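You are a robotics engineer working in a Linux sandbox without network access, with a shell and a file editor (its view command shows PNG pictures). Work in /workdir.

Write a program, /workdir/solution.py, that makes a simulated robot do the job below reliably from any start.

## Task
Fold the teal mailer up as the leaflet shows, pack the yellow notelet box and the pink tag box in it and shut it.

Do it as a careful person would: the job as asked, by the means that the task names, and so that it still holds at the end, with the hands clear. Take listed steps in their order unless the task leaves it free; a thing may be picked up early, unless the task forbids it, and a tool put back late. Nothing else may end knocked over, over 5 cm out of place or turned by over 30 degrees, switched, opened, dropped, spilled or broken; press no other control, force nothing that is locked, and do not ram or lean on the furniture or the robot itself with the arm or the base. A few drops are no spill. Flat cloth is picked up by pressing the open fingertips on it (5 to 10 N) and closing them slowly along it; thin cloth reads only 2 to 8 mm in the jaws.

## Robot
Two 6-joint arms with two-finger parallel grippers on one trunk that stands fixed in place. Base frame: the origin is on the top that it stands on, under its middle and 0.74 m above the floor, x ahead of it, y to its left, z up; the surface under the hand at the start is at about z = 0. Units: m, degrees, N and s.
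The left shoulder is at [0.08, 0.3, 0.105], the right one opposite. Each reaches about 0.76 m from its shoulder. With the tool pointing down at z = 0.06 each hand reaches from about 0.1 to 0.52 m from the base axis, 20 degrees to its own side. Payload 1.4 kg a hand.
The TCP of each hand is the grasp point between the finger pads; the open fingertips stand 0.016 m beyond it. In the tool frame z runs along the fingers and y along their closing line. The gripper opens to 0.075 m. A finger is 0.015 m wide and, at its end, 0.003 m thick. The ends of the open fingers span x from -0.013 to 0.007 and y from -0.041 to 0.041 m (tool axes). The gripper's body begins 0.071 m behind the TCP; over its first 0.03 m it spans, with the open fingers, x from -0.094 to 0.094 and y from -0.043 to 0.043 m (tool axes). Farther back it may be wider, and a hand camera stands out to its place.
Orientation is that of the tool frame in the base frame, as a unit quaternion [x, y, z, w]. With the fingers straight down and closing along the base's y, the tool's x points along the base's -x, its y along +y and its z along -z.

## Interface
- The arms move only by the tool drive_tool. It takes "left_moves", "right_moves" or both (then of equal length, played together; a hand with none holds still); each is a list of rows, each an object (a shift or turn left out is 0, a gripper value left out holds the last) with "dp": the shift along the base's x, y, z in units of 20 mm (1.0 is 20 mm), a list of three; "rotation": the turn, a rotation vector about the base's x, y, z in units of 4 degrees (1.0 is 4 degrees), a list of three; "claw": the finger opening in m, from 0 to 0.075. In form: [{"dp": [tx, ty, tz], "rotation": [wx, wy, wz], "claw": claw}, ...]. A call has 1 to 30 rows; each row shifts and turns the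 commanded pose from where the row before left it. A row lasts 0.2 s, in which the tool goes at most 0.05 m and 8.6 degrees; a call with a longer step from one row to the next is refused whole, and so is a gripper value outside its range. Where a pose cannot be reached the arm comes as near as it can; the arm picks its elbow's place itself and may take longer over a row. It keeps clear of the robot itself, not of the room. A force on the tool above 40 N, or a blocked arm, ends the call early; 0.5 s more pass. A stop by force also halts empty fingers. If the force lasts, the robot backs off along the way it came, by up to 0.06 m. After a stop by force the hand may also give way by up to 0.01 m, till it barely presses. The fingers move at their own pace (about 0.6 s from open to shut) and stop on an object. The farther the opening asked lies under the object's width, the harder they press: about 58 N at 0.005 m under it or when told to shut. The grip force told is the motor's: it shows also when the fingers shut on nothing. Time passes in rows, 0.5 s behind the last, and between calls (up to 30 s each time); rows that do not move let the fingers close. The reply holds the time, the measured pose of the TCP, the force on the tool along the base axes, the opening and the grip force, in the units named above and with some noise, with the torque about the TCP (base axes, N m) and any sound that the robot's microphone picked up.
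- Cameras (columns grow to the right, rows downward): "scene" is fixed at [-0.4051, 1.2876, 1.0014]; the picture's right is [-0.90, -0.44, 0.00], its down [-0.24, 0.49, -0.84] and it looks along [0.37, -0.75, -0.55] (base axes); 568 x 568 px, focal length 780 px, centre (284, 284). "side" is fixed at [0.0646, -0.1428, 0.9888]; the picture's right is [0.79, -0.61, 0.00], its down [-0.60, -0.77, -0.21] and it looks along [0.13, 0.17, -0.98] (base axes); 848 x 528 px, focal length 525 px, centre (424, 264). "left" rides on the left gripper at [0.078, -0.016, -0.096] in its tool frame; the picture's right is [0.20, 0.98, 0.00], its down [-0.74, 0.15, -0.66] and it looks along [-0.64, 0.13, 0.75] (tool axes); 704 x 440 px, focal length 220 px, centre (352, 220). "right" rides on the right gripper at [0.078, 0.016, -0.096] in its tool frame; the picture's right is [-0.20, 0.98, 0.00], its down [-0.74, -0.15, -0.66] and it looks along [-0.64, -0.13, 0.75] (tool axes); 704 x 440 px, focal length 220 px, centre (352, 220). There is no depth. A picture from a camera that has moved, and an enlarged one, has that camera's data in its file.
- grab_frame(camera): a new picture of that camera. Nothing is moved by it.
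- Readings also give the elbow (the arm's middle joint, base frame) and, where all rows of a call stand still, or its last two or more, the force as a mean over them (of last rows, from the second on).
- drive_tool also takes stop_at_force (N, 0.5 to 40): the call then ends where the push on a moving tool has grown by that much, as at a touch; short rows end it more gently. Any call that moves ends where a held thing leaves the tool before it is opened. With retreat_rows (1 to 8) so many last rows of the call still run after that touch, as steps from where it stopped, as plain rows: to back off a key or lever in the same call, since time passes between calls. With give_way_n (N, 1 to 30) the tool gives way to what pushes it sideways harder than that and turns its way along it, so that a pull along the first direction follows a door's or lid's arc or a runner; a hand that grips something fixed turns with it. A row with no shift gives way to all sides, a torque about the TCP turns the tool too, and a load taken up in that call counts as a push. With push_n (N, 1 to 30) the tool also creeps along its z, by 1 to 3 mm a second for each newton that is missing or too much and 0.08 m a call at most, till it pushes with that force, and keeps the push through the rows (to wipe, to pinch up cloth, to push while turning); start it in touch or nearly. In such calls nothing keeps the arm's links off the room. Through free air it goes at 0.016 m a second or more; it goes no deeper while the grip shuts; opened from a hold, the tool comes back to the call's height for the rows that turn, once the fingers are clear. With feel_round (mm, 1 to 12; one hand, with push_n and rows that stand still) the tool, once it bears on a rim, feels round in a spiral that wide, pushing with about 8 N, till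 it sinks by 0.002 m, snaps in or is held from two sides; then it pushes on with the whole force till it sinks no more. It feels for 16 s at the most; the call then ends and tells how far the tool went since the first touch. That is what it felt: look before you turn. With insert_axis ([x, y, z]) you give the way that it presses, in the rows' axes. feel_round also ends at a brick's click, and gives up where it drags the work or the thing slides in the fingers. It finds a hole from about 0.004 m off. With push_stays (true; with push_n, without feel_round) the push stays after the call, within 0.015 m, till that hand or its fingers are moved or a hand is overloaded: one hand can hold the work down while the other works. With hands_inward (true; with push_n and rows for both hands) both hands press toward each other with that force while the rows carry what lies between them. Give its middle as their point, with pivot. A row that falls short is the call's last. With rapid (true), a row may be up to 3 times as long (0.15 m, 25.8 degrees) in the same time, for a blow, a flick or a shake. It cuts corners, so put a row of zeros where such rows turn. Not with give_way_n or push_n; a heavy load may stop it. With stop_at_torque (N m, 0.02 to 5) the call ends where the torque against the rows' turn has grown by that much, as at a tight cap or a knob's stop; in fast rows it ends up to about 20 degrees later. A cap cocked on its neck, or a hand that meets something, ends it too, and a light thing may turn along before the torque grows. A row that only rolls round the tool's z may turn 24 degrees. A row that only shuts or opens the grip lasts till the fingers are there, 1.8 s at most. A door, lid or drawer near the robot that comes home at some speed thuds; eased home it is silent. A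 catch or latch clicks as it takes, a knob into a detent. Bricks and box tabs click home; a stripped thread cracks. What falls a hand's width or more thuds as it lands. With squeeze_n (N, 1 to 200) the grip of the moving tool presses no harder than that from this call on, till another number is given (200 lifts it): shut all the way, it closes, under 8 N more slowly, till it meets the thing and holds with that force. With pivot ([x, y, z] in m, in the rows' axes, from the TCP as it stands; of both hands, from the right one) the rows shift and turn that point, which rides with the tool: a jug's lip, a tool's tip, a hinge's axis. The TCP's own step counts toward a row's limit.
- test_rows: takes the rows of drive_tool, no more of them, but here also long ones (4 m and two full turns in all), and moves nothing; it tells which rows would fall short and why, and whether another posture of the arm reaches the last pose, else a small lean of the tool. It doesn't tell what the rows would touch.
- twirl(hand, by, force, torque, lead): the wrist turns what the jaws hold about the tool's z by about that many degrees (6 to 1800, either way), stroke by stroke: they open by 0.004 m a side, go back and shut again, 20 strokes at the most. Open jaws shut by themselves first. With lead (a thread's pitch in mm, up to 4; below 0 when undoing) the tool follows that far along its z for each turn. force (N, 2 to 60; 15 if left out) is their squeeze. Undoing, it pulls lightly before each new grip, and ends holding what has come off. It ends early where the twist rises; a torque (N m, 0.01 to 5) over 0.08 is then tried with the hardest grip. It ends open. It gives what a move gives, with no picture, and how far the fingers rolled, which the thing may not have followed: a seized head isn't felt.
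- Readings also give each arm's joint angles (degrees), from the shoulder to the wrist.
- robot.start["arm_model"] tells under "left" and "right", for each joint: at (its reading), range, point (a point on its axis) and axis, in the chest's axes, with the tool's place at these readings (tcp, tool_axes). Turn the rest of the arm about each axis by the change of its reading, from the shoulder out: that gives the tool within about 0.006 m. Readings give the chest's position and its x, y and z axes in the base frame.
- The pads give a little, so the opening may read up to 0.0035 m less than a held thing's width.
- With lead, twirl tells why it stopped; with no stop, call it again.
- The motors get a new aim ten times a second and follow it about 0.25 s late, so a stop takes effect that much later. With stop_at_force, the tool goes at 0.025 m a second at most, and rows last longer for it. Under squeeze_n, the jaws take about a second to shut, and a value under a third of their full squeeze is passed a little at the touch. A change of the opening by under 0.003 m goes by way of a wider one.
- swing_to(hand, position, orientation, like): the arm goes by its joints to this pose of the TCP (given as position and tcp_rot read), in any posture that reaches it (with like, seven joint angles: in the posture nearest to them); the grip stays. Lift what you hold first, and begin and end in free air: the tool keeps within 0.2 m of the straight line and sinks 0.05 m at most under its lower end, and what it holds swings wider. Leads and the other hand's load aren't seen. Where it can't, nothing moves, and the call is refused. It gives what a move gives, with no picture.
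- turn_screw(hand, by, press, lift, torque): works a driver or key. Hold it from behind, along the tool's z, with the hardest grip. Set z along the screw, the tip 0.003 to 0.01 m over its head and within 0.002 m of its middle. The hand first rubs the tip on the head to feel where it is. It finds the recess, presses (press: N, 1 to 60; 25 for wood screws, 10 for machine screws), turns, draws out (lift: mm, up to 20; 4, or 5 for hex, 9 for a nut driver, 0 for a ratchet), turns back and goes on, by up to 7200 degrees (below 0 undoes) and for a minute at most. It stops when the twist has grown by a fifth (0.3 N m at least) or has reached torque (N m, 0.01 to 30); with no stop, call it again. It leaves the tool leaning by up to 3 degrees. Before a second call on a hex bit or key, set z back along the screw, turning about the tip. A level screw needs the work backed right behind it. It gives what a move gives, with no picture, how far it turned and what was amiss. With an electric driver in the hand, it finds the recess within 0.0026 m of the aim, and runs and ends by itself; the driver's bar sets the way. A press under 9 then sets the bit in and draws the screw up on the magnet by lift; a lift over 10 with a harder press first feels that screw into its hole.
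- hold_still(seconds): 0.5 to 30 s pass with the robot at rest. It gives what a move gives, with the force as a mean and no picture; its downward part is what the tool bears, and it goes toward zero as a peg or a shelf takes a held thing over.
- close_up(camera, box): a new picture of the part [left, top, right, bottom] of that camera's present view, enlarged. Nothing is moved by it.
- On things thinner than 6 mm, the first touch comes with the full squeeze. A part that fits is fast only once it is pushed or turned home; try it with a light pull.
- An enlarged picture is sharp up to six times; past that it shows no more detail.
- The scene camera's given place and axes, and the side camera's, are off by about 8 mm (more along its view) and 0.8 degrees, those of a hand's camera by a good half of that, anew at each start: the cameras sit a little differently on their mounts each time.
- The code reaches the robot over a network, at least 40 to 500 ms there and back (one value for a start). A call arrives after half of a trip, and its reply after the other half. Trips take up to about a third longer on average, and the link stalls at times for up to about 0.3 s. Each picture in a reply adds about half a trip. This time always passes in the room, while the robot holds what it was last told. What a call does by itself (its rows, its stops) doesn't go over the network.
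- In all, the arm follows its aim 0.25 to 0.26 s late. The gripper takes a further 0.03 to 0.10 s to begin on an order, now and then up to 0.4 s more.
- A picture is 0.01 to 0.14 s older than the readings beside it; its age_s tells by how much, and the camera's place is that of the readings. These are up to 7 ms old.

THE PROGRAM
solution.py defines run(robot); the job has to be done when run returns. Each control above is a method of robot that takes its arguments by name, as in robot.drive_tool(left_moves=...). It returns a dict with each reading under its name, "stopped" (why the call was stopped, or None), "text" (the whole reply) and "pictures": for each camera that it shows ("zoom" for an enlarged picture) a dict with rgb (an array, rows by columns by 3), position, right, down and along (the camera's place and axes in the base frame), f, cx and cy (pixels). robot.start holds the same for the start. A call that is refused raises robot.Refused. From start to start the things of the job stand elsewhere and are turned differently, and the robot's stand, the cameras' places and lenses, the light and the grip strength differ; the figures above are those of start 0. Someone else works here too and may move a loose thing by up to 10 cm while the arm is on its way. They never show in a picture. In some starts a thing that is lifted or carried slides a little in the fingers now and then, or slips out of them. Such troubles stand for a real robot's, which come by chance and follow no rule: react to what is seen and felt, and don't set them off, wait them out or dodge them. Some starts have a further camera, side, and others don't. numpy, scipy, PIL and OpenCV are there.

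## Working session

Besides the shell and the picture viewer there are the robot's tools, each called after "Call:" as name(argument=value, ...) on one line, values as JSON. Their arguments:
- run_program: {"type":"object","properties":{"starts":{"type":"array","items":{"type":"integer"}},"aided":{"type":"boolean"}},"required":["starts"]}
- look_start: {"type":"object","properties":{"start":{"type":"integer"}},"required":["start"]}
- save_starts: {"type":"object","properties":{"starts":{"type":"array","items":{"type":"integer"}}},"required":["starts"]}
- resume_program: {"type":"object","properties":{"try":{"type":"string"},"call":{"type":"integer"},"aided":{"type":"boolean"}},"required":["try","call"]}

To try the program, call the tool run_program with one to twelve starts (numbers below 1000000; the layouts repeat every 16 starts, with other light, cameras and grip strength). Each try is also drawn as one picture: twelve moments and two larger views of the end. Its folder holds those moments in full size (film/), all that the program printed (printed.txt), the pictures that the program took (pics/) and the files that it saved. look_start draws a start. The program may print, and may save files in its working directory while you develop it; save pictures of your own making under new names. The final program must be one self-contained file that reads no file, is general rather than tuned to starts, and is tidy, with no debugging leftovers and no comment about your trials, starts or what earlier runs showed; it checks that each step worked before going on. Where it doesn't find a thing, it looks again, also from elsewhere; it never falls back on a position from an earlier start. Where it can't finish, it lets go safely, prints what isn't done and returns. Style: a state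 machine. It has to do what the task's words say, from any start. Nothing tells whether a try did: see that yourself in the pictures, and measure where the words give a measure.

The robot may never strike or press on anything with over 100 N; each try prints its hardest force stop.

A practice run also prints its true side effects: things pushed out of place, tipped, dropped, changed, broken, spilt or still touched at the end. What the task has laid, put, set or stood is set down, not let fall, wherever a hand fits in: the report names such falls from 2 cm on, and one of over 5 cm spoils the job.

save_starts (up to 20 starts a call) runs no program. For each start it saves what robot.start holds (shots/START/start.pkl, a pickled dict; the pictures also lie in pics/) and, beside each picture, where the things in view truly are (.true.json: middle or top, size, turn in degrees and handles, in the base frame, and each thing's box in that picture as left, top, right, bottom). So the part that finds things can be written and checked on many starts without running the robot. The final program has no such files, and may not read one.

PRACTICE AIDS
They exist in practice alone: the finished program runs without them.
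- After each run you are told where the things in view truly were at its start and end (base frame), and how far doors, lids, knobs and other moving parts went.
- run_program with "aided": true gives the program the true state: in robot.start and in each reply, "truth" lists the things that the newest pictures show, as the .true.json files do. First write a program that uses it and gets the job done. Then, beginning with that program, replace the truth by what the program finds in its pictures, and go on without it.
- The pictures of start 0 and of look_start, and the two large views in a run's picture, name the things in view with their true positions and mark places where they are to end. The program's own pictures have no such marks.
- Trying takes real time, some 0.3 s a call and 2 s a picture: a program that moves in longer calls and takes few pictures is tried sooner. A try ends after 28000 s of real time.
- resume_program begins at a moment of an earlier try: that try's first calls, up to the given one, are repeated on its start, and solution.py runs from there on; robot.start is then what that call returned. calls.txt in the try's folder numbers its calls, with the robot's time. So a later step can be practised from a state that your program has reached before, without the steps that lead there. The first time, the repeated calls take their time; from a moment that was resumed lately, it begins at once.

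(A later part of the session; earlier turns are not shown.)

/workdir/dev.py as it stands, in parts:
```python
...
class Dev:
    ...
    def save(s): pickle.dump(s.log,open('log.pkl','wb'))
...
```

```bash
cd /workdir && cat src/f_look.py src/f_hands.py; grep -n "def table_map" -A32 src/e_sight.py; grep -n "def colour\|def layer" -A22 src/e_sight.py; for s in 101 103; do echo == $s; sed -n '/== shut/,$p' runs/083_start$s/printed.txt | cut -c1-100 | head -48; done; ls runs/083_start111/pics | grep png | awk -F_ '$1>440 && $1<470'
```

```text
# ---------------------------------------------------------------- looking

BOXES = {"yellow notelet box": np.array([100, 56, 17]) * MM, "pink tag box": np.array([85, 46, 17]) * MM}
SURVEY = (0, 0.17, 0.17, 22, 0), (12, 0.17, 0.15, 10, -122), (20, 0.18, 0.16, 20, 70), (75, 0.2, 0.15, 15, 30)
WIDER_SURVEY = (30, 0.2, 0.22, 40, 0), (-9, 0.18, 0.21, 30, -55), (50, 0.22, 0.16, 14, 98), (15, 0.15, 0.13, 6, -128)
PERCHES = (55, 0.19, 0.22, 22, 36), (25, 0.25, 0.19, 20, 72, 30)
# How a side strip and the lid may stand that have come out again.
SPRUNG = {**{tuple(strip_names(side)): [(47, 2, 2), (50, 53, 12), (50, 50, 60)] for side in SIDES},
          ("lid", "tuck flap", *map(wing_name, SIDES)): [(lid, tuck, 103, 103) for lid in (25, 45)
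                                                         for tuck in (-20, 20, 60)]}


def box_plate(name, T):
    return T, rectangle(*BOXES[name][:2]), BOXES[name][2]


def perch(arm, bearing, radius, height, tilt, roll, nod=0):
    """A pose high beside the arm's own base. Bearing and roll count toward the other arm."""
    inward = -np.sign(arm.foot[1])
    Z = turn(EZ, inward * bearing)
    return pose(arm.foot + radius * Z @ EX + height * EZ,
                Z @ turn(EY, -tilt) @ turn(EZ, inward * roll) @ turn(EY, -nod) @ facing(-EZ, -EX))


def close_poses(arm, point):
    """Poses of many turns from which the hand's camera sees the table round a point."""
    out = unit(point - arm.foot)
    across = np.cross(EZ, out)
    centre = arm.foot + out * np.clip(np.linalg.norm(point - arm.foot), 0.28, 0.42)
    return [pose(centre + np.array(shift) * MM @ [out, across, EZ],
                 turn(across, -tilt) @ turn(out, lean) @ turn(EZ, roll) @ facing(-EZ, -out))
            for *shift, tilt, lean, roll in [(-20, 0, 130, 10, 0, 0), (0, 40, 70, 20, -15, 70), (0, 0, 60, 50, 0, 85),
                                             (30, 0, 50, 8, 0, 20), (-40, 0, 60, 15, 25, 0), (0, -40, 70, 20, 15, -70),
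                                             (0, 0, 60, 50, 0, -85), (20, 0, 90, 15, -25, -20)]]


def likeliest_place(views, place, folds):
    """Of many places round one, that at which most of the mailer falls on teal."""
    poses = panel_poses(folds)
    points = np.vstack([carry(poses[name], np.c_[0.9 * p.corners + 0.1 * p.corners.mean(0), np.zeros(len(p.corners))])
                        for name, p in PANELS.items()])
    shifts = np.mgrid[-0.14:0.141:0.01, -0.17:0.171:0.01, 0:1].reshape(3, -1).T
    found = []
    for yaw in np.radians(np.arange(-45, 46, 5)):
        turned = place @ flat_pose(0, 0, yaw)
        scores = -np.linalg.norm(shifts, axis=1)
        for view in views:
            X = carry(inverse(view.camera()), carry(turned, points) + shifts[:, None])
            scores += np.nan_to_num(view.value("teal", project(view.picture, X)).clip(0, 0.6), nan=0.3).mean(1) * 10
        found.append((scores.max(), shifted(turned, shifts[np.argmax(scores)])))
    return max(found, key=lambda f: f[0])[1]


def rolled_folds(side):
    """The folds on one side once its strip is rolled over the ears."""
    return dict(zip(strip_names(side) + [ear_name(side, end) for end in ENDS], (90, 87, 92, 90, 90)))


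def fit_mailer(views, place, folds):
    """Measures place and folds, beginning from a guess. Returns how well they fit, and them.

    A side wall that stands upright by itself is latched.
    """
    def latched(angles):
        return {name: angle for side in SIDES if angles[strip_names(side)[0]] > FOLDED
                for name, angle in rolled_folds(side).items()}

    free = [name for name in list(PANELS)[1:] if name not in latched(folds) or "outer" in name]

    def state(x):
        return place @ flat_pose(*x[:3]), {**folds, **{name: folds[name] + d for name, d in zip(free, x[3:])}}

    spread = [0.012, 0.012, 0.08] + [10 if abs(folds[name]) > 8 else 3 for name in free]
    fit = Fit(views, "teal", lambda x: mailer_plates(*state(x)), spread, reaches=(30, 20, 14, 9, 6, 4, 3), cuts=True)
    place, folds = state(fit.numbers)
    return fit, place, {**folds, **latched(folds)}


class Eyes(Hands):
    """Finds the things in pictures, and keeps track of the mailer."""

    def __init__(self, robot):
        super().__init__(robot)
        self.samples = {camera: [picture] for camera, picture in robot.start["pictures"].items()}
        self.measured = dict(self.folds)
        self.room.widen([picture["position"] for picture in robot.start["pictures"].values()])

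    def view(self, camera):
        picture = self.body.picture(camera)
        self.samples[camera] = (self.samples[camera] + [picture])[:9]
        balls = np.vstack([self.room.now(hand).true for hand in HANDS])
        return View(picture, white_point(self.samples[camera]), balls, self.body.arms.get(camera))

    def views_from(self, hand, poses):
        """The hand's views from those of the poses that are clear of everything."""
        views, plates = [], self.things() + self.card()
        for T in poses:
            if self.room.gap(self.room.stances(hand, [T], 0), plates, [self.room.now(partner(hand))]) > 0.008:
                self.travel(hand, inverse(self.place) @ T, 0.0, still=1)
                views.append(self.view(hand))
        return views

    def look_round(self, perches, near=None):
        """Each hand's views from these perches, and from close over a point."""
        views = []
        for hand, arm in self.body.arms.items():
            poses = [perch(arm, *numbers) for numbers in perches] + ([] if near is None else close_poses(arm, near))
            views += self.views_from(hand, poses)
            self.rest(hand)
        return views

    def calibrate(self, views, place):
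        """Sets the arms and the mailer's place by views of the flat blank. Tells how many fit for each hand."""
        arms = list(self.body.arms.values())
        self.place, good = calibrate(arms, views, place)
        return [sum(view.arm is arm for view in good) for arm in arms]

    def find_blank(self):
        """Looks round for the flat blank. Returns the views."""
        views = []
        for perches in (SURVEY, WIDER_SURVEY):
            views += self.look_round(perches)
            for place in best_places(table_map(views, "teal", CARD * MM), [p.corners for p in PANELS.values()],
                                     range(0, 360, 5), 3):
                if sum(self.calibrate(views, place)) >= 3:
                    return views
        raise Trouble("the flat mailer is nowhere to be seen")

    def find_boxes(self, names, views):
        """Looks for boxes on the table in the views, and then from elsewhere."""
        others = (lambda: views, lambda: self.look_round(SURVEY), lambda: self.look_round(WIDER_SURVEY),
                  lambda: [self.view("scene")])
        for more in others:
            seen = more()
            places = {name: box_place(seen, name.split()[0], BOXES[name]) for name in names}
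            self.room.plates.update({name: box_plate(name, T) for name, T in places.items() if T is not None})
            names = [name for name in names if places[name] is None]
            if not names:
                return
        raise Trouble(f"the {names[0]} is nowhere to be seen")

    def mailer_views(self, perches):
        """One view for each hand."""
        views = []
        for (hand, arm), numbers in zip(self.body.arms.items(), perches):
            views += self.views_from(hand, [perch(arm, *numbers)])
            self.rest(hand)
        return views

    def guesses(self):
        """The folds as they should be now, and as they are if some of what was done since the last look has failed."""
        groups = [strip_names(side) for side in SIDES]
        groups += [[name] for name in PANELS if not any(name in group for group in groups)]
        moved = [group for group in groups if abs(self.folds[group[0]] - self.measured[group[0]]) > 25]
        return [self.folds] + [self.measured] * (len(moved) > 1) + [
            {**self.folds, **{name: self.measured[name] + share * (self.folds[name] - self.measured[name]) for name in group}}
            for group in moved for share in (0, 0.6)]

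    def look(self, views=()):
        """Measures the mailer's place and folds, from more sides while they are in doubt. Returns the views."""
        views = list(views)
        for count, perches in enumerate((PERCHES, PERCHES[::-1], SURVEY[1:3])):
            views += self.mailer_views(perches)
            for moved in (False, True) if views else ():
                guess = likeliest_place(views, self.place, self.folds) if moved else self.place
                fits = [fit_mailer(views, guess, folds) for folds in self.guesses()]
                for names, stands in SPRUNG.items():
                    _, place, folds = max(fits, key=lambda f: f[0].worth())
                    if folds[names[0]] < FOLDED and max(folds[names[0]], self.folds[names[0]]) > LIFTED:
                        fits += [fit_mailer(views, place, {**folds, **dict(zip(names, angles))}) for angles in stands]
                worths = [f[0].worth() + 4 * len(views) * (f is fits[0]) for f in fits]
                fit, place, folds = fits[np.argmax(worths)]
                self.note(f"fit {fit.hits}/{fit.wanted} {[int(w - worths[0]) for w in worths[1:]]}")
                if fit.hits > 80 and fit.share() > 0.72:
                    rivals = [f[2] for f, worth in zip(fits, worths) if worth > max(worths) - 20]
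                    if count == 0 and any(abs(rival[name] - folds[name]) > 70 for rival in rivals for name in PANELS):
                        break
                    self.place, self.folds, self.measured = place, folds, dict(folds)
                    return views
        raise Trouble("the mailer cannot be made out")


# ---------------------------------------------------------------- hand moves in the mailer's frame

def sin(degrees):
    return np.sin(np.radians(degrees))


def cos(degrees):
    return np.cos(np.radians(degrees))


def tool(side, tilt=0, lean=0, roll=0, yaw=0):
    """A hand that comes from one side, its camera outward and its jaws closing along y.

    Roll turns the camera to the front; tilt takes the wrist out to that side, lean takes it to the front.
    """
    return (turn(EZ, yaw) @ turn(EX, lean) @ turn(EY, side * tilt) @ turn(EZ, -side * roll) @
            facing(-EZ, side * EX))


def at(point, R, toward=None, opening=0.0):
    """The pose that puts the fingertips at a point (mm), or the tip of the finger that lies toward a direction."""
    offset = TIP_POINT if toward is None else TIP_POINT + EY * np.sign(R[:, 1] @ toward) * opening / 2
    return pose(np.array(point, float) * MM - R @ offset + 0.005 * abs(R[2, 0]) * EZ, R)


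def fingertips(arm, point, tilt=0, roll=0):
    """The shut fingers at a point (m) in the base frame, their wrist tilted toward the arm's base.

    Upright and not rolled, they slide on the table and neither dig in nor ride up.
    """
    out = unit((point - arm.foot) * (1, 1, 0))
    return at(point / MM, turn(np.cross(EZ, out), -tilt) @ turn(EZ, roll) @ facing(-EZ, -out))


def grip_on(u, v, way, flip=1):
    """The pose that pinches the flat blank at a point (mm), the wrist lying that way (degrees) from it."""
    back = np.array([cos(way), sin(way), 0])
    R = facing(-back, flip * np.cross(EZ, back))
    return pose(np.array([u, v, CARD / 2]) * MM - R @ TIP_POINT, R)


def best_of(options, score):
    """The option with the highest score, and that score."""
    scores = [score(option) for option in options]
    return options[int(np.argmax(scores))], max(scores)


class Hands:
    """Moves the hands round the mailer, whose place and folds it keeps."""

    def __init__(self, robot):
        self.robot = robot
        self.body = Body(robot)
        self.room = Room(self.body)
        self.place = np.eye(4)
        self.folds = {name: 0.0 for name in PANELS}

    def card(self, names=PANELS):
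        return mailer_plates(self.place, self.folds, names)

    def things(self):
        return list(self.room.plates.values())

    def stances(self, hand, poses, opening=0.0, force=(0, 0, 0), place=None):
        place = self.place if place is None else place
        return self.room.stances(hand, [place @ T for T in poses], opening, place[:3, :3] @ force)

    def here(self, hand):
        return inverse(self.place) @ self.body.where(hand)

    def tip(self, hand, toward=None):
        """Where the fingertips are (mm), or the tip of the finger that lies toward a direction."""
        T = self.here(hand)
        return (T[:3, 3] - at((0, 0, 0), T[:3, :3], toward, self.body.arms[hand].claw)[:3, 3]) / MM

    def run(self, paths, claws=None, pushes=None, still=0, leeway=0.0, point=TIP_POINT):
        """Runs poses, and forces to push with, given in the mailer's frame. It may end a leeway (m) short."""
        why = self.body.follow({h: [self.place @ T for T in path] for h, path in paths.items()}, claws or {},
                               {h: np.array(f, float) @ self.place[:3, :3].T for h, f in (pushes or {}).items()},
                               still, point)
        if why: self.note(why)
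        if why and any(np.linalg.norm(gap(self.here(h), path[-1])[:3]) > leeway for h, path in paths.items()):
            raise Trouble(why)

    def trace(self, hand, poses, claw=None, push=None, **options):
        self.run({hand: poses}, None if claw is None else {hand: claw}, None if push is None else {hand: push},
                 **options)

    def slide(self, hand, *goals, speed=0.015, **options):
        self.trace(hand, self.body.line(self.here(hand), goals, speed), **options)

    def travel(self, hand, goal, claw=None, still=0):
        """Goes to a pose by a way that is clear of everything."""
        arm = self.body.arms[hand]
        opening = max(arm.width, claw or 0)
        path = self.room.way(hand, self.place @ goal, opening, self.things() + self.card())
        if self.room.short > 0.006: self.note(f"travel lacks {self.room.short * 1000:.0f}", hand)
        self.trace(hand, [inverse(self.place) @ T for T in path], claw, still=still)

    def rest(self, hand):
        arm = self.body.arms[hand]
        if np.abs(gap(self.body.where(hand), rest_pose(arm))).max() > 0.03:
            self.travel(hand, inverse(self.place) @ rest_pose(arm))
        if np.abs((arm.aim - arm.q) / FRICTION).max() > 1.8:
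            self.body.swing(hand, rest_pose(arm))

    def leave(self, hand, *shifts, claw=None):
        self.withdraw(hand, *(shifts or [(0, 0, 50)]), claw=claw)
        self.rest(hand)

    def press(self, hand, T, force, claw, height=0.04):
        """Comes down on a pose from above and keeps pressing there."""
        self.travel(hand, shifted(T, height * EZ), claw)
        heights = np.r_[np.arange(height - 0.012, 0.012, -0.012), 0.012, 0.012, 0.009, 0.006, 0.003, np.zeros(5)]
        shares = np.r_[np.zeros(len(heights) - 4), 0.25, 0.5, 0.75, 1]
        self.trace(hand, [shifted(T, z * EZ) for z in heights], push=np.outer(shares, -force * EZ))

    def withdraw(self, hand, *shifts, claw=None):
        """Stops pushing, and leaves by these shifts (mm)."""
        T = self.here(hand)
        self.body.arms[hand].needs = Arm.needs
        goals = [shifted(T, d * MM) for d in np.cumsum(np.array(shifts, float), 0)]
        self.trace(hand, [T] * (2 if claw is None else 4) + self.body.line(T, goals, 0.015), claw, leeway=0.03)

    def back_out(self, hand):
        """Opens the jaws and draws them back along the fingers, or upward where there is no room for that."""
        T, opening = self.here(hand), self.body.arms[hand].width + 0.02

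        def room(shifts):
            poses = [shifted(T, d * MM) for d in np.cumsum(shifts, 0)]
            return min(0.005, self.room.gap(self.stances(hand, poses, opening), self.things()))

        ways = [(-45 * T[:3, 2], 25 * EZ), (-20 * T[:3, 2], 45 * EZ), (30 * EZ, 30 * EZ)]
        self.withdraw(hand, *best_of(ways, room)[0], claw=opening)

    def wait(self, seconds):
        self.body.take(self.robot.hold_still(seconds=seconds))
208:def table_map(views, colour, height, least=0.45):
209-    """Seen from above at a height: up to 1 where the views show the colour, down to -1 where they do not."""
210-    X = np.stack(np.meshgrid(MAP_X, MAP_Y, [height], indexing="ij"), -1).reshape(-1, 3)
211-    votes, weights = np.zeros(len(X)), np.zeros(len(X))
212-    for view in views:
213-        local = carry(inverse(view.camera()), X)
214-        shown = view.shows(local)
215-        pixels = project(view.picture, local[shown])
216-        vote = np.where(view.value(colour, pixels) > least, 1, -view.value("plain", pixels))
217-        steep = (view.camera()[2, 3] / np.linalg.norm(local[shown], axis=1)) ** 2
218-        votes[shown] += steep * vote
219-        weights[shown] += steep * np.abs(vote)
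220-    return (votes / (weights + 0.03)).reshape(len(MAP_X), -1).astype(np.float32)
221-
222-
223-def best_places(seen, polygons, yaws, count):
224-    """Where a flat shape lies best on the map, with the colour inside it and none in a band around."""
225-    half = int(max(np.abs(np.linalg.norm(p, axis=1)).max() for p in polygons) / CELL) + 6
226-    seen, found = cv2.copyMakeBorder(seen, half, half, half, half, cv2.BORDER_CONSTANT), []
227-    for yaw in np.radians(yaws):
228-        shape = np.zeros((2 * half + 1,) * 2, np.float32)
229-        for polygon in polygons:
230-            cells = polygon @ spin(EZ, yaw)[:2, :2].T / CELL + half
231-            cv2.fillPoly(shape, [np.round(16 * cells[:, ::-1]).astype(np.int32)], 1.0, shift=4)
232-        band = cv2.dilate(shape, np.ones((9, 9))) - shape
233-        scores = cv2.filter2D(seen, -1, shape) + cv2.filter2D(np.maximum(seen, 0), -1, 0.5 * shape - 1.5 * band)
234-        _, score, _, (j, i) = cv2.minMaxLoc(scores[half:-half, half:-half])
235-        found.append((score / shape.sum(), flat_pose(MAP_X[i], MAP_Y[j], yaw)))
236-    chosen = []
237-    for score, place in sorted(found, key=lambda f: -f[0]):
238-        if score > 0.1 and all(np.abs(gap(place, other) / np.repeat((0.04, 0.4), 3)).max() > 1 for other in chosen):
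239-            chosen.append(place)
240-    return chosen[:count]
21:def colour_layers(rgb):
22-    """How much each pixel has of each colour: 0 on grey and wood, about 1 on the thing. Plain is not dark nor glare."""
23-    r, g, b = cv2.split(cv2.GaussianBlur(rgb.astype(np.float32), (0, 0), 0.7))
24-    light = (r + g + b) / np.percentile((r + g + b)[::4, ::4], 60)
25-    return {"teal": (g - r) / (g + r + 12) / 0.36,
26-            "yellow": (g - b - 1.5 * np.maximum(np.abs(r - g - 0.3 * (g - b)) - 8, 0)) / (g + b + 30) / 0.1,
27-            "pink": (r - g - 1.5 * np.maximum(g - b, 0)) / (r + g + 30) / 0.11,
28-            "plain": ((light > 0.45) & (light < 1.3)).astype(np.float32)}
29-
30-
31-def rim(corners, step=0.004):
32-    """Points along a polygon's sides, the direction of the side at each and its outward normal."""
33-    points, directions = [], []
34-    for a, b in zip(corners, np.roll(corners, -1, 0)):
35-        count = int(np.linalg.norm(b - a) / step)
36-        points += [a + (b - a) * (k + 0.5) / count for k in range(count)]
37-        directions += [unit(b - a)] * count
38-    along = np.c_[directions, np.zeros(len(points))]
39-    return np.c_[points, np.zeros(len(points))], along, np.cross(along, EZ)
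40-
41-
42-class View:
43-    """A picture, where it was taken from, and the balls of the robot that hide things in it."""
== 101
== shut
1164s grip 0.0017 t-61,71,102
1178s width 0.0053 t53,71,98
1197s width 0.0 t-63,93,95
1212s width 0.0 t-46,78,101
1228s width 0.0 t-46,83,100
shut: the left lid wing did not fold
1261s fit 597/710 [-56, -11]
1261s LOOK fw86 bw84 lfe90 lbe90 low90 lwt87 liw92 rfe90 rbe90 rlw103 row90 rwt87 riw92
1261s at 302,0,-98
== centre
1270s grip 0.0085 t-85,30,16
1296s fit 500/637 []
1296s LOOK fw86 bw84 lfe90 lbe90 low90 lwt87 liw92 rfe90 rbe90 rlw106 row90 rwt87 riw92
1296s at 250,-2,-90
== shut
1310s grip 0.0027 t-61,72,104
1325s width 0.0 t49,72,104
1339s width 0.0001 t52,74,104
1354s width 0.0002 t51,75,104
shut: the right lid wing did not fold
1388s fit 118/637 []
1388s fit 662/766 []
1388s LOOK fw87 bw83 lfe90 lbe90 llw16 low90 lwt87 liw92 rfe90 rbe90 rlw104 row90 rwt87 riw92
1388s at 309,-40,-57
== centre
1397s grip 0.0087 t84,30,15
1423s fit 539/656 []
1423s LOOK fw86 bw84 lfe90 lbe90 llw50 low90 lwt87 liw92 rfe90 rbe90 rlw95 row90 rwt87 riw92
1423s at 257,1,-90
== shut
1433s grip 0.0023 t-61,71,103
1448s width 0.0001 t49,78,99
1463s width 0.0 t47,82,99
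1478s width 0.0001 t47,81,98
shut: the right lid wing did not fold
1512s fit 571/694 []
1512s LOOK fw88 bw83 lfe90 lbe90 llw44 low90 lwt87 liw92 rfe90 rbe90 rlw105 row90 rwt87 riw92
1512s at 281,-14,-83
== shut
1525s grip 0.0034 t-61,72,102
1541s width 0.0003 t51,80,101
1556s width 0.0002 t49,86,100
1571s width 0.0 t49,88,99
shut: the right lid wing did not fold
1605s fit 555/683 []
1605s LOOK fw85 bw83 lfe90 lbe90 llw40 low90 lwt87 liw92 rfe90 rbe90 rlw105 row90 rwt87 riw92
1605s at 312,-25,-77
== 103
== shut
1185s grip 0.0019 t-61,68,101
1200s width 0.0043 t54,63,98
1217s width 0.0021 t-52,62,100
1231s width 0.0002 t-61,87,87
1246s width 0.0 t-45,68,93
shut: the left lid wing did not fold
1281s fit 535/658 [-49, -9]
1281s LOOK fw86 bw83 lfe90 lbe90 low90 lwt87 liw92 rfe90 rbe90 rlw103 row90 rwt87 riw92
1281s at 270,-1,-97
== centre
1290s grip 0.0085 t86,28,14
1315s fit 509/639 []
1315s LOOK fw86 bw83 lfe90 lbe90 low90 lwt87 liw92 rfe90 rbe90 rlw99 row90 rwt87 riw92
1315s at 259,-2,-89
== shut
1326s grip 0.0 t-62,69,101
shut: the left hand missed the card
1349s fit 484/634 []
1349s LOOK fw86 bw84 lfe90 lbe90 low90 lwt87 liw92 rfe90 rbe90 rlw103 row90 rwt87 riw92
1349s at 257,-21,-92
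== shut
1359s grip 0.0 t-60,68,103
shut: the left hand missed the card
1383s fit 481/600 []
1383s LOOK fw86 bw83 lfe90 lbe90 low90 lwt87 liw92 rfe90 rbe90 rlw121 row90 rwt87 riw92
1383s at 256,-38,-96
== centre
1391s grip 0.0085 t83,28,15
1416s fit 510/625 []
1416s LOOK fw86 bw83 lfe90 lbe90 low90 lwt87 liw92 rfe90 rbe90 rlw89 row90 rwt87 riw92
1416s at 254,-1,-90
== shut
1425s grip 0.0 t-61,67,100
shut: the left hand missed the card
1451s fit 469/623 []
1451s LOOK fw86 bw84 lfe90 lbe90 low90 lwt87 liw92 rfe90 rbe90 rlw105 row90 rwt87 riw92
1451s at 253,-20,-94
== shut
Not done: the lid is not shut.
465_left.png
468_right.png
```

```bash
cd /workdir && python -c "
from PIL import Image
import glob
fs=[f for f in sorted(glob.glob('runs/083_start111/pics/*.png')) if 455<=int(f.split('/')[-1][:3])<=468][:4]
print(fs)
W=Image.new('RGB',(1408,880))
for k,f in enumerate(fs): W.paste(Image.open(f),(704*(k%2),440*(k//2)))
W.save('t1.png')"
```

```text
['runs/083_start111/pics/465_left.png', 'runs/083_start111/pics/468_right.png']
```

View /workdir/t1.png

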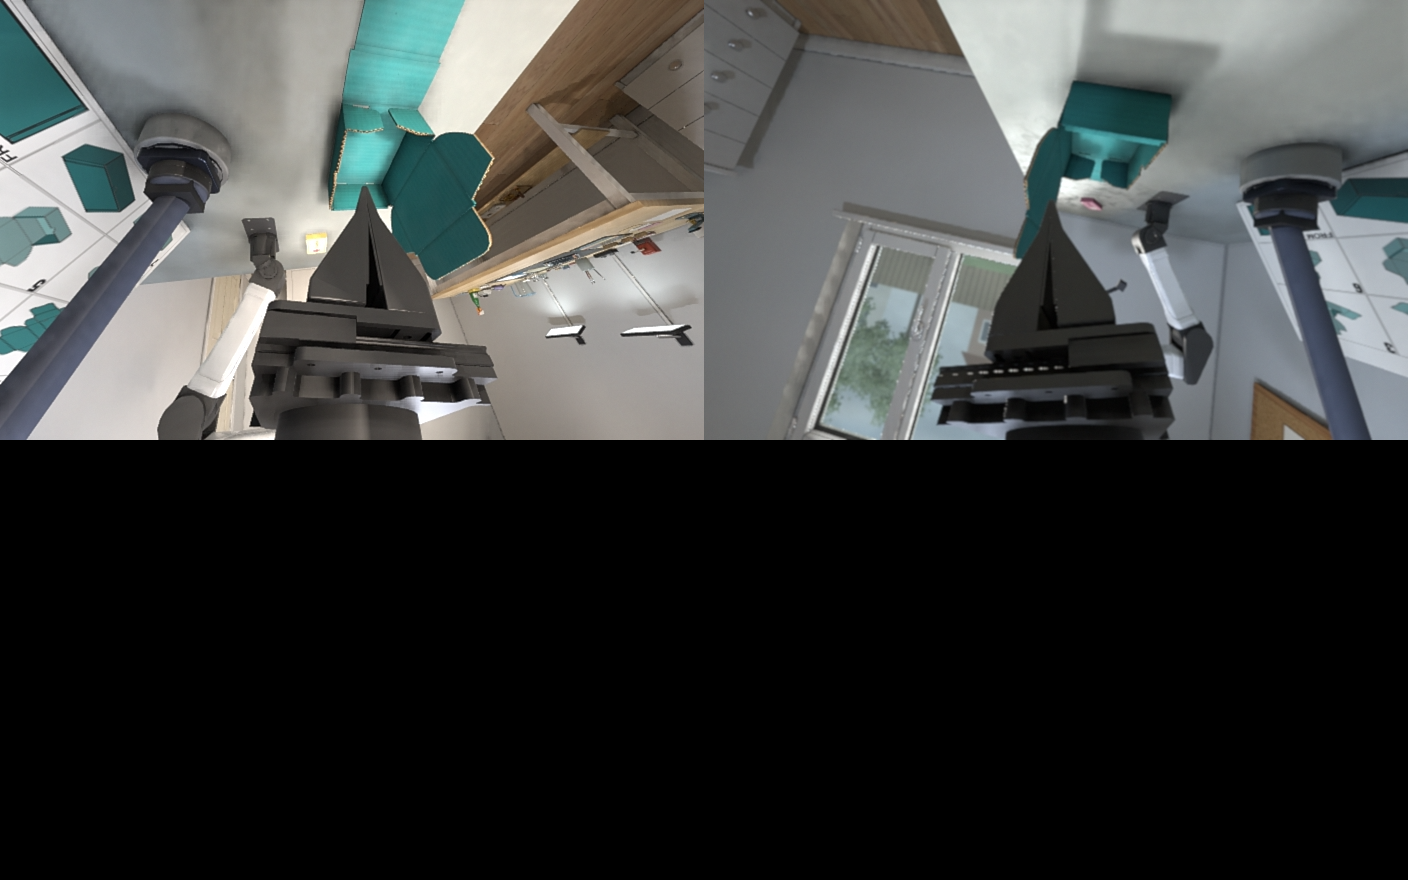

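```bash
cd /workdir && sed -n '/== fill/,$p' runs/083_start111/printed.txt | cut -c1-100 | head -40; grep -n grab runs/083_start111/calls.txt | awk 'NR>40' | cut -c1-70 | head -40; ls runs/083_start111/pics | grep png | awk -F_ '$1>470 && $1<640' | tr '\n' ' '
```

```text
== fill
1291s box seen True off [ 0. -6.  1.]
1291s right room 20 tilt 10 lean False
1297s grasp 0.0541 t341,-68,5
1306s over 0.0541 t2,1,93
1310s down t2,3,8
1332s fit 613/702 []
1332s LOOK fw85 bw83 lfe90 lbe90 low90 lwt87 liw92 rfe90 rbe90 row90 rwt87 riw92
1332s at 264,-5,-90
1332s inside 0.35
== fill
1572s box seen False off [10.  3. -1.]
1572s left room 20 tilt 10 lean False
1581s grasp 0.0547 t8,3,5
1583s over 0.0546 t5,4,93
1587s down t1,-1,6
1610s fit 589/701 []
1610s LOOK fw86 bw83 lfe90 lbe90 low90 lwt87 liw92 rfe90 rbe90 row90 rwt87 riw92
1610s at 265,-15,-87
1610s inside 0.34
== fill
1720s box seen True off [10.  7. -2.]
1720s left room 20 tilt 10 lean False
1727s grasp 0.0543 t-4,-5,5
1729s over 0.0543 t4,2,91
1733s down t1,-0,6
1755s fit 601/724 []
1755s LOOK fw86 bw82 lfe90 lbe90 low90 lwt87 liw92 rfe90 rbe90 row90 rwt87 riw92
1755s at 263,-15,-86
1755s inside 0.40
== fill
2100s box seen False off [ 0.  0. -0.]
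2100s left room 20 tilt 10 lean False
2113s grasp 0.0542 t3,-12,5
2115s over 0.0542 t5,3,91
2119s down t1,-0,6
Not done: the yellow notelet box is not packed; the pink tag box is not packed; the lid is not shut.
111:111 278.2 s grab_frame
114:114 285.9 s grab_frame
127:127 337.2 s grab_frame
130:130 345.1 s grab_frame
136:136 386.4 s grab_frame
140:140 394.9 s grab_frame
148:148 437.6 s grab_frame
152:152 446.2 s grab_frame
166:166 499.0 s grab_frame
169:169 506.7 s grab_frame
182:182 559.8 s grab_frame
185:185 567.5 s grab_frame
199:199 617.5 s grab_frame
202:202 625.2 s grab_frame
216:216 658.6 s grab_frame
219:219 666.3 s grab_frame
222:222 674.8 s grab_frame
224:224 677.0 s grab_frame
226:226 681.2 s grab_frame
228:228 684.5 s grab_frame
230:230 687.9 s grab_frame
232:232 690.4 s grab_frame
234:234 694.1 s grab_frame
236:236 696.1 s grab_frame
238:238 699.2 s grab_frame
240:240 701.4 s grab_frame
242:242 705.4 s grab_frame
245:245 712.9 s grab_frame
247:247 715.2 s grab_frame
249:249 719.4 s grab_frame
251:251 722.6 s grab_frame
253:253 726.0 s grab_frame
255:255 728.2 s grab_frame
257:257 731.8 s grab_frame
259:259 733.9 s grab_frame
261:261 736.9 s grab_frame
263:263 739.1 s grab_frame
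265:265 743.1 s grab_frame
285:285 801.5 s grab_frame
288:288 809.2 s grab_frame
492_left.png 495_right.png 498_right.png 511_left.png 514_right.png 517_left.png 519_left.png 522_left.png 524_left.png 527_right.png 529_right.png 532_right.png 534_right.png 537_left.png 539_left.png 542_left.png 546_left.png 550_right.png 552_right.png 555_right.png 558_right.png 561_scene.png 563_left.png 565_left.png 567_left.png 569_left.png 571_left.png 574_left.png 576_left.png 579_right.png 581_right.png 584_right.png 586_right.png 589_left.png 591_left.png 594_left.png 598_left.png 602_right.png 604_right.png 607_right.png 610_right.png 613_scene.png 615_left.png 617_left.png 619_left.png 630_left.png 633_right.png 636_left.png 638_left.png 
```

```bash
cd /workdir && python -c "
from PIL import Image
import numpy as np
fs=['511_left','514_right','615_left','617_left']
W=Image.new('RGB',(1408,880))
for k,f in enumerate(fs): W.paste(Image.open('runs/083_start111/pics/'+f+'.png'),(704*(k%2),440*(k//2)))
W.save('t2.png')"; grep -n "def white_point" -A14 src/e_sight.py; sed -n 42,85p src/e_sight.py; grep -n "def box_place" -A45 src/e_sight.py; grep -h inside runs/083_start*/printed.txt | tr '\n' ' '
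```

```text
14:def white_point(pictures):
15-    """A camera's colour cast, from the greyish things that fill most of its pictures."""
16-    rgb = np.vstack([picture["rgb"][::5, ::5].reshape(-1, 3) for picture in pictures]).astype(float)
17-    rgb = rgb[(rgb.min(1) > 50) & (rgb.max(1) < 245) & (rgb.min(1) > 0.68 * rgb.max(1))]
18-    return np.median(rgb / rgb.mean(1, keepdims=True), 0) if len(rgb) else np.ones(3)
19-
20-
21-def colour_layers(rgb):
22-    """How much each pixel has of each colour: 0 on grey and wood, about 1 on the thing. Plain is not dark nor glare."""
23-    r, g, b = cv2.split(cv2.GaussianBlur(rgb.astype(np.float32), (0, 0), 0.7))
24-    light = (r + g + b) / np.percentile((r + g + b)[::4, ::4], 60)
25-    return {"teal": (g - r) / (g + r + 12) / 0.36,
26-            "yellow": (g - b - 1.5 * np.maximum(np.abs(r - g - 0.3 * (g - b)) - 8, 0)) / (g + b + 30) / 0.1,
27-            "pink": (r - g - 1.5 * np.maximum(g - b, 0)) / (r + g + 30) / 0.11,
28-            "plain": ((light > 0.45) & (light < 1.3)).astype(np.float32)}
class View:
    """A picture, where it was taken from, and the balls of the robot that hide things in it."""

    def __init__(self, picture, white, balls, arm):
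        self.picture, self.arm = picture, arm
        self.tool, self.mount = camera_pose(picture), np.eye(4)
        if arm:
            self.posture = arm.solve(self.tool @ inverse(arm.mount), arm.q)[0], arm.heading
            self.update()
        self.layers = colour_layers(picture["rgb"] / white)
        self.size = np.array(picture["rgb"].shape[1::-1])
        balls = np.vstack([balls, FIXED_BALLS])
        centres = carry(inverse(self.camera()), balls[:, :3])
        self.balls = np.c_[centres, balls[:, 3]][np.linalg.norm(centres, axis=1) > balls[:, 3] + 0.01]

    def update(self):
        self.tool, self.mount = self.arm.true_pose(*self.posture), self.arm.true_mount()

    def camera(self, nudge=np.zeros(6)):
        return pose(self.tool[:3, 3] + nudge[:3], exp_rot(nudge[3:]) @ self.tool[:3, :3]) @ self.mount

    def rays(self, pixels):
        return np.c_[(pixels - (self.picture["cx"], self.picture["cy"])) / self.picture["f"], np.ones(len(pixels))]

    def value(self, colour, pixels):
        return map_coordinates(self.layers[colour], [pixels[..., 1] - 0.5, pixels[..., 0] - 0.5], order=1, cval=np.nan)

    def shows(self, X):
        """Which points, given in the camera's frame, lie in the picture and are not behind the robot."""
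        shown = (X[:, 2] > 0.03) & (np.abs(project(self.picture, X) - self.size / 2) < self.size / 2 - 2).all(1)
        X = X[shown]
        far = np.linalg.norm(X, axis=1, keepdims=True)
        along = X / far @ self.balls[:, :3].T
        aside = (self.balls[:, :3] ** 2).sum(1) - along ** 2
        shown[shown] = ~((along > 0) & (along < far) & (aside < self.balls[:, 3] ** 2)).any(1)
        return shown

    def depths(self, plates, camera, pixels):
        """How deep the plates lie at these pixels; infinite where there is none."""
        rays, depths = self.rays(pixels), np.full(len(pixels), np.inf)
        for T, corners, thickness in plates:
            C = inverse(T) @ camera
            local = rays @ C[:3, :3].T
            t = (np.clip(C[2, 3], 0, thickness) - C[2, 3]) / (local[:, 2] + 1e-12)
308:def box_place(views, colour, size, height=0.0):
309-    """Where a box of this colour and size lies at a height, or None if the views do not show it well enough."""
310-    found = [(14, None)]
311-    for guess in best_places(table_map(views, colour, height + size[2]), [rectangle(*size[:2])], range(0, 180, 10), 6):
312-        def placed(x):
313-            return shifted(guess @ flat_pose(*x), height * EZ)
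314-
315-        near = [view for view in views if view.shows(carry(inverse(view.camera()), [placed((0, 0, 0))[:3, 3]]))[0]]
316-        if near:
317-            fit = Fit(near, colour, lambda x: box_faces(size, placed(x)), (0.02, 0.02, 0.4), (0.003, 0.01))
318-            found.append((fit.share() * min(fit.filled() + 0.2, 0.7) * min(fit.hits, 60), placed(fit.numbers)))
319-    return max(found, key=lambda f: f[0])[1]
1275s inside 1.16 1318s inside 1.21 1099s inside 1.20 1154s inside 1.21 867s inside 1.09 916s inside 1.30 1128s inside 1.09 1175s inside 1.18 1399s inside 1.10 1444s inside 1.19 1160s inside 1.19 1208s inside 1.35 1031s inside 1.09 1083s inside 1.27 835s inside 1.00 875s inside 1.21 1423s inside 1.11 1472s inside 1.23 1289s inside 1.24 1348s inside 1.20 1332s inside 0.35 1610s inside 0.34 1755s inside 0.40 
```

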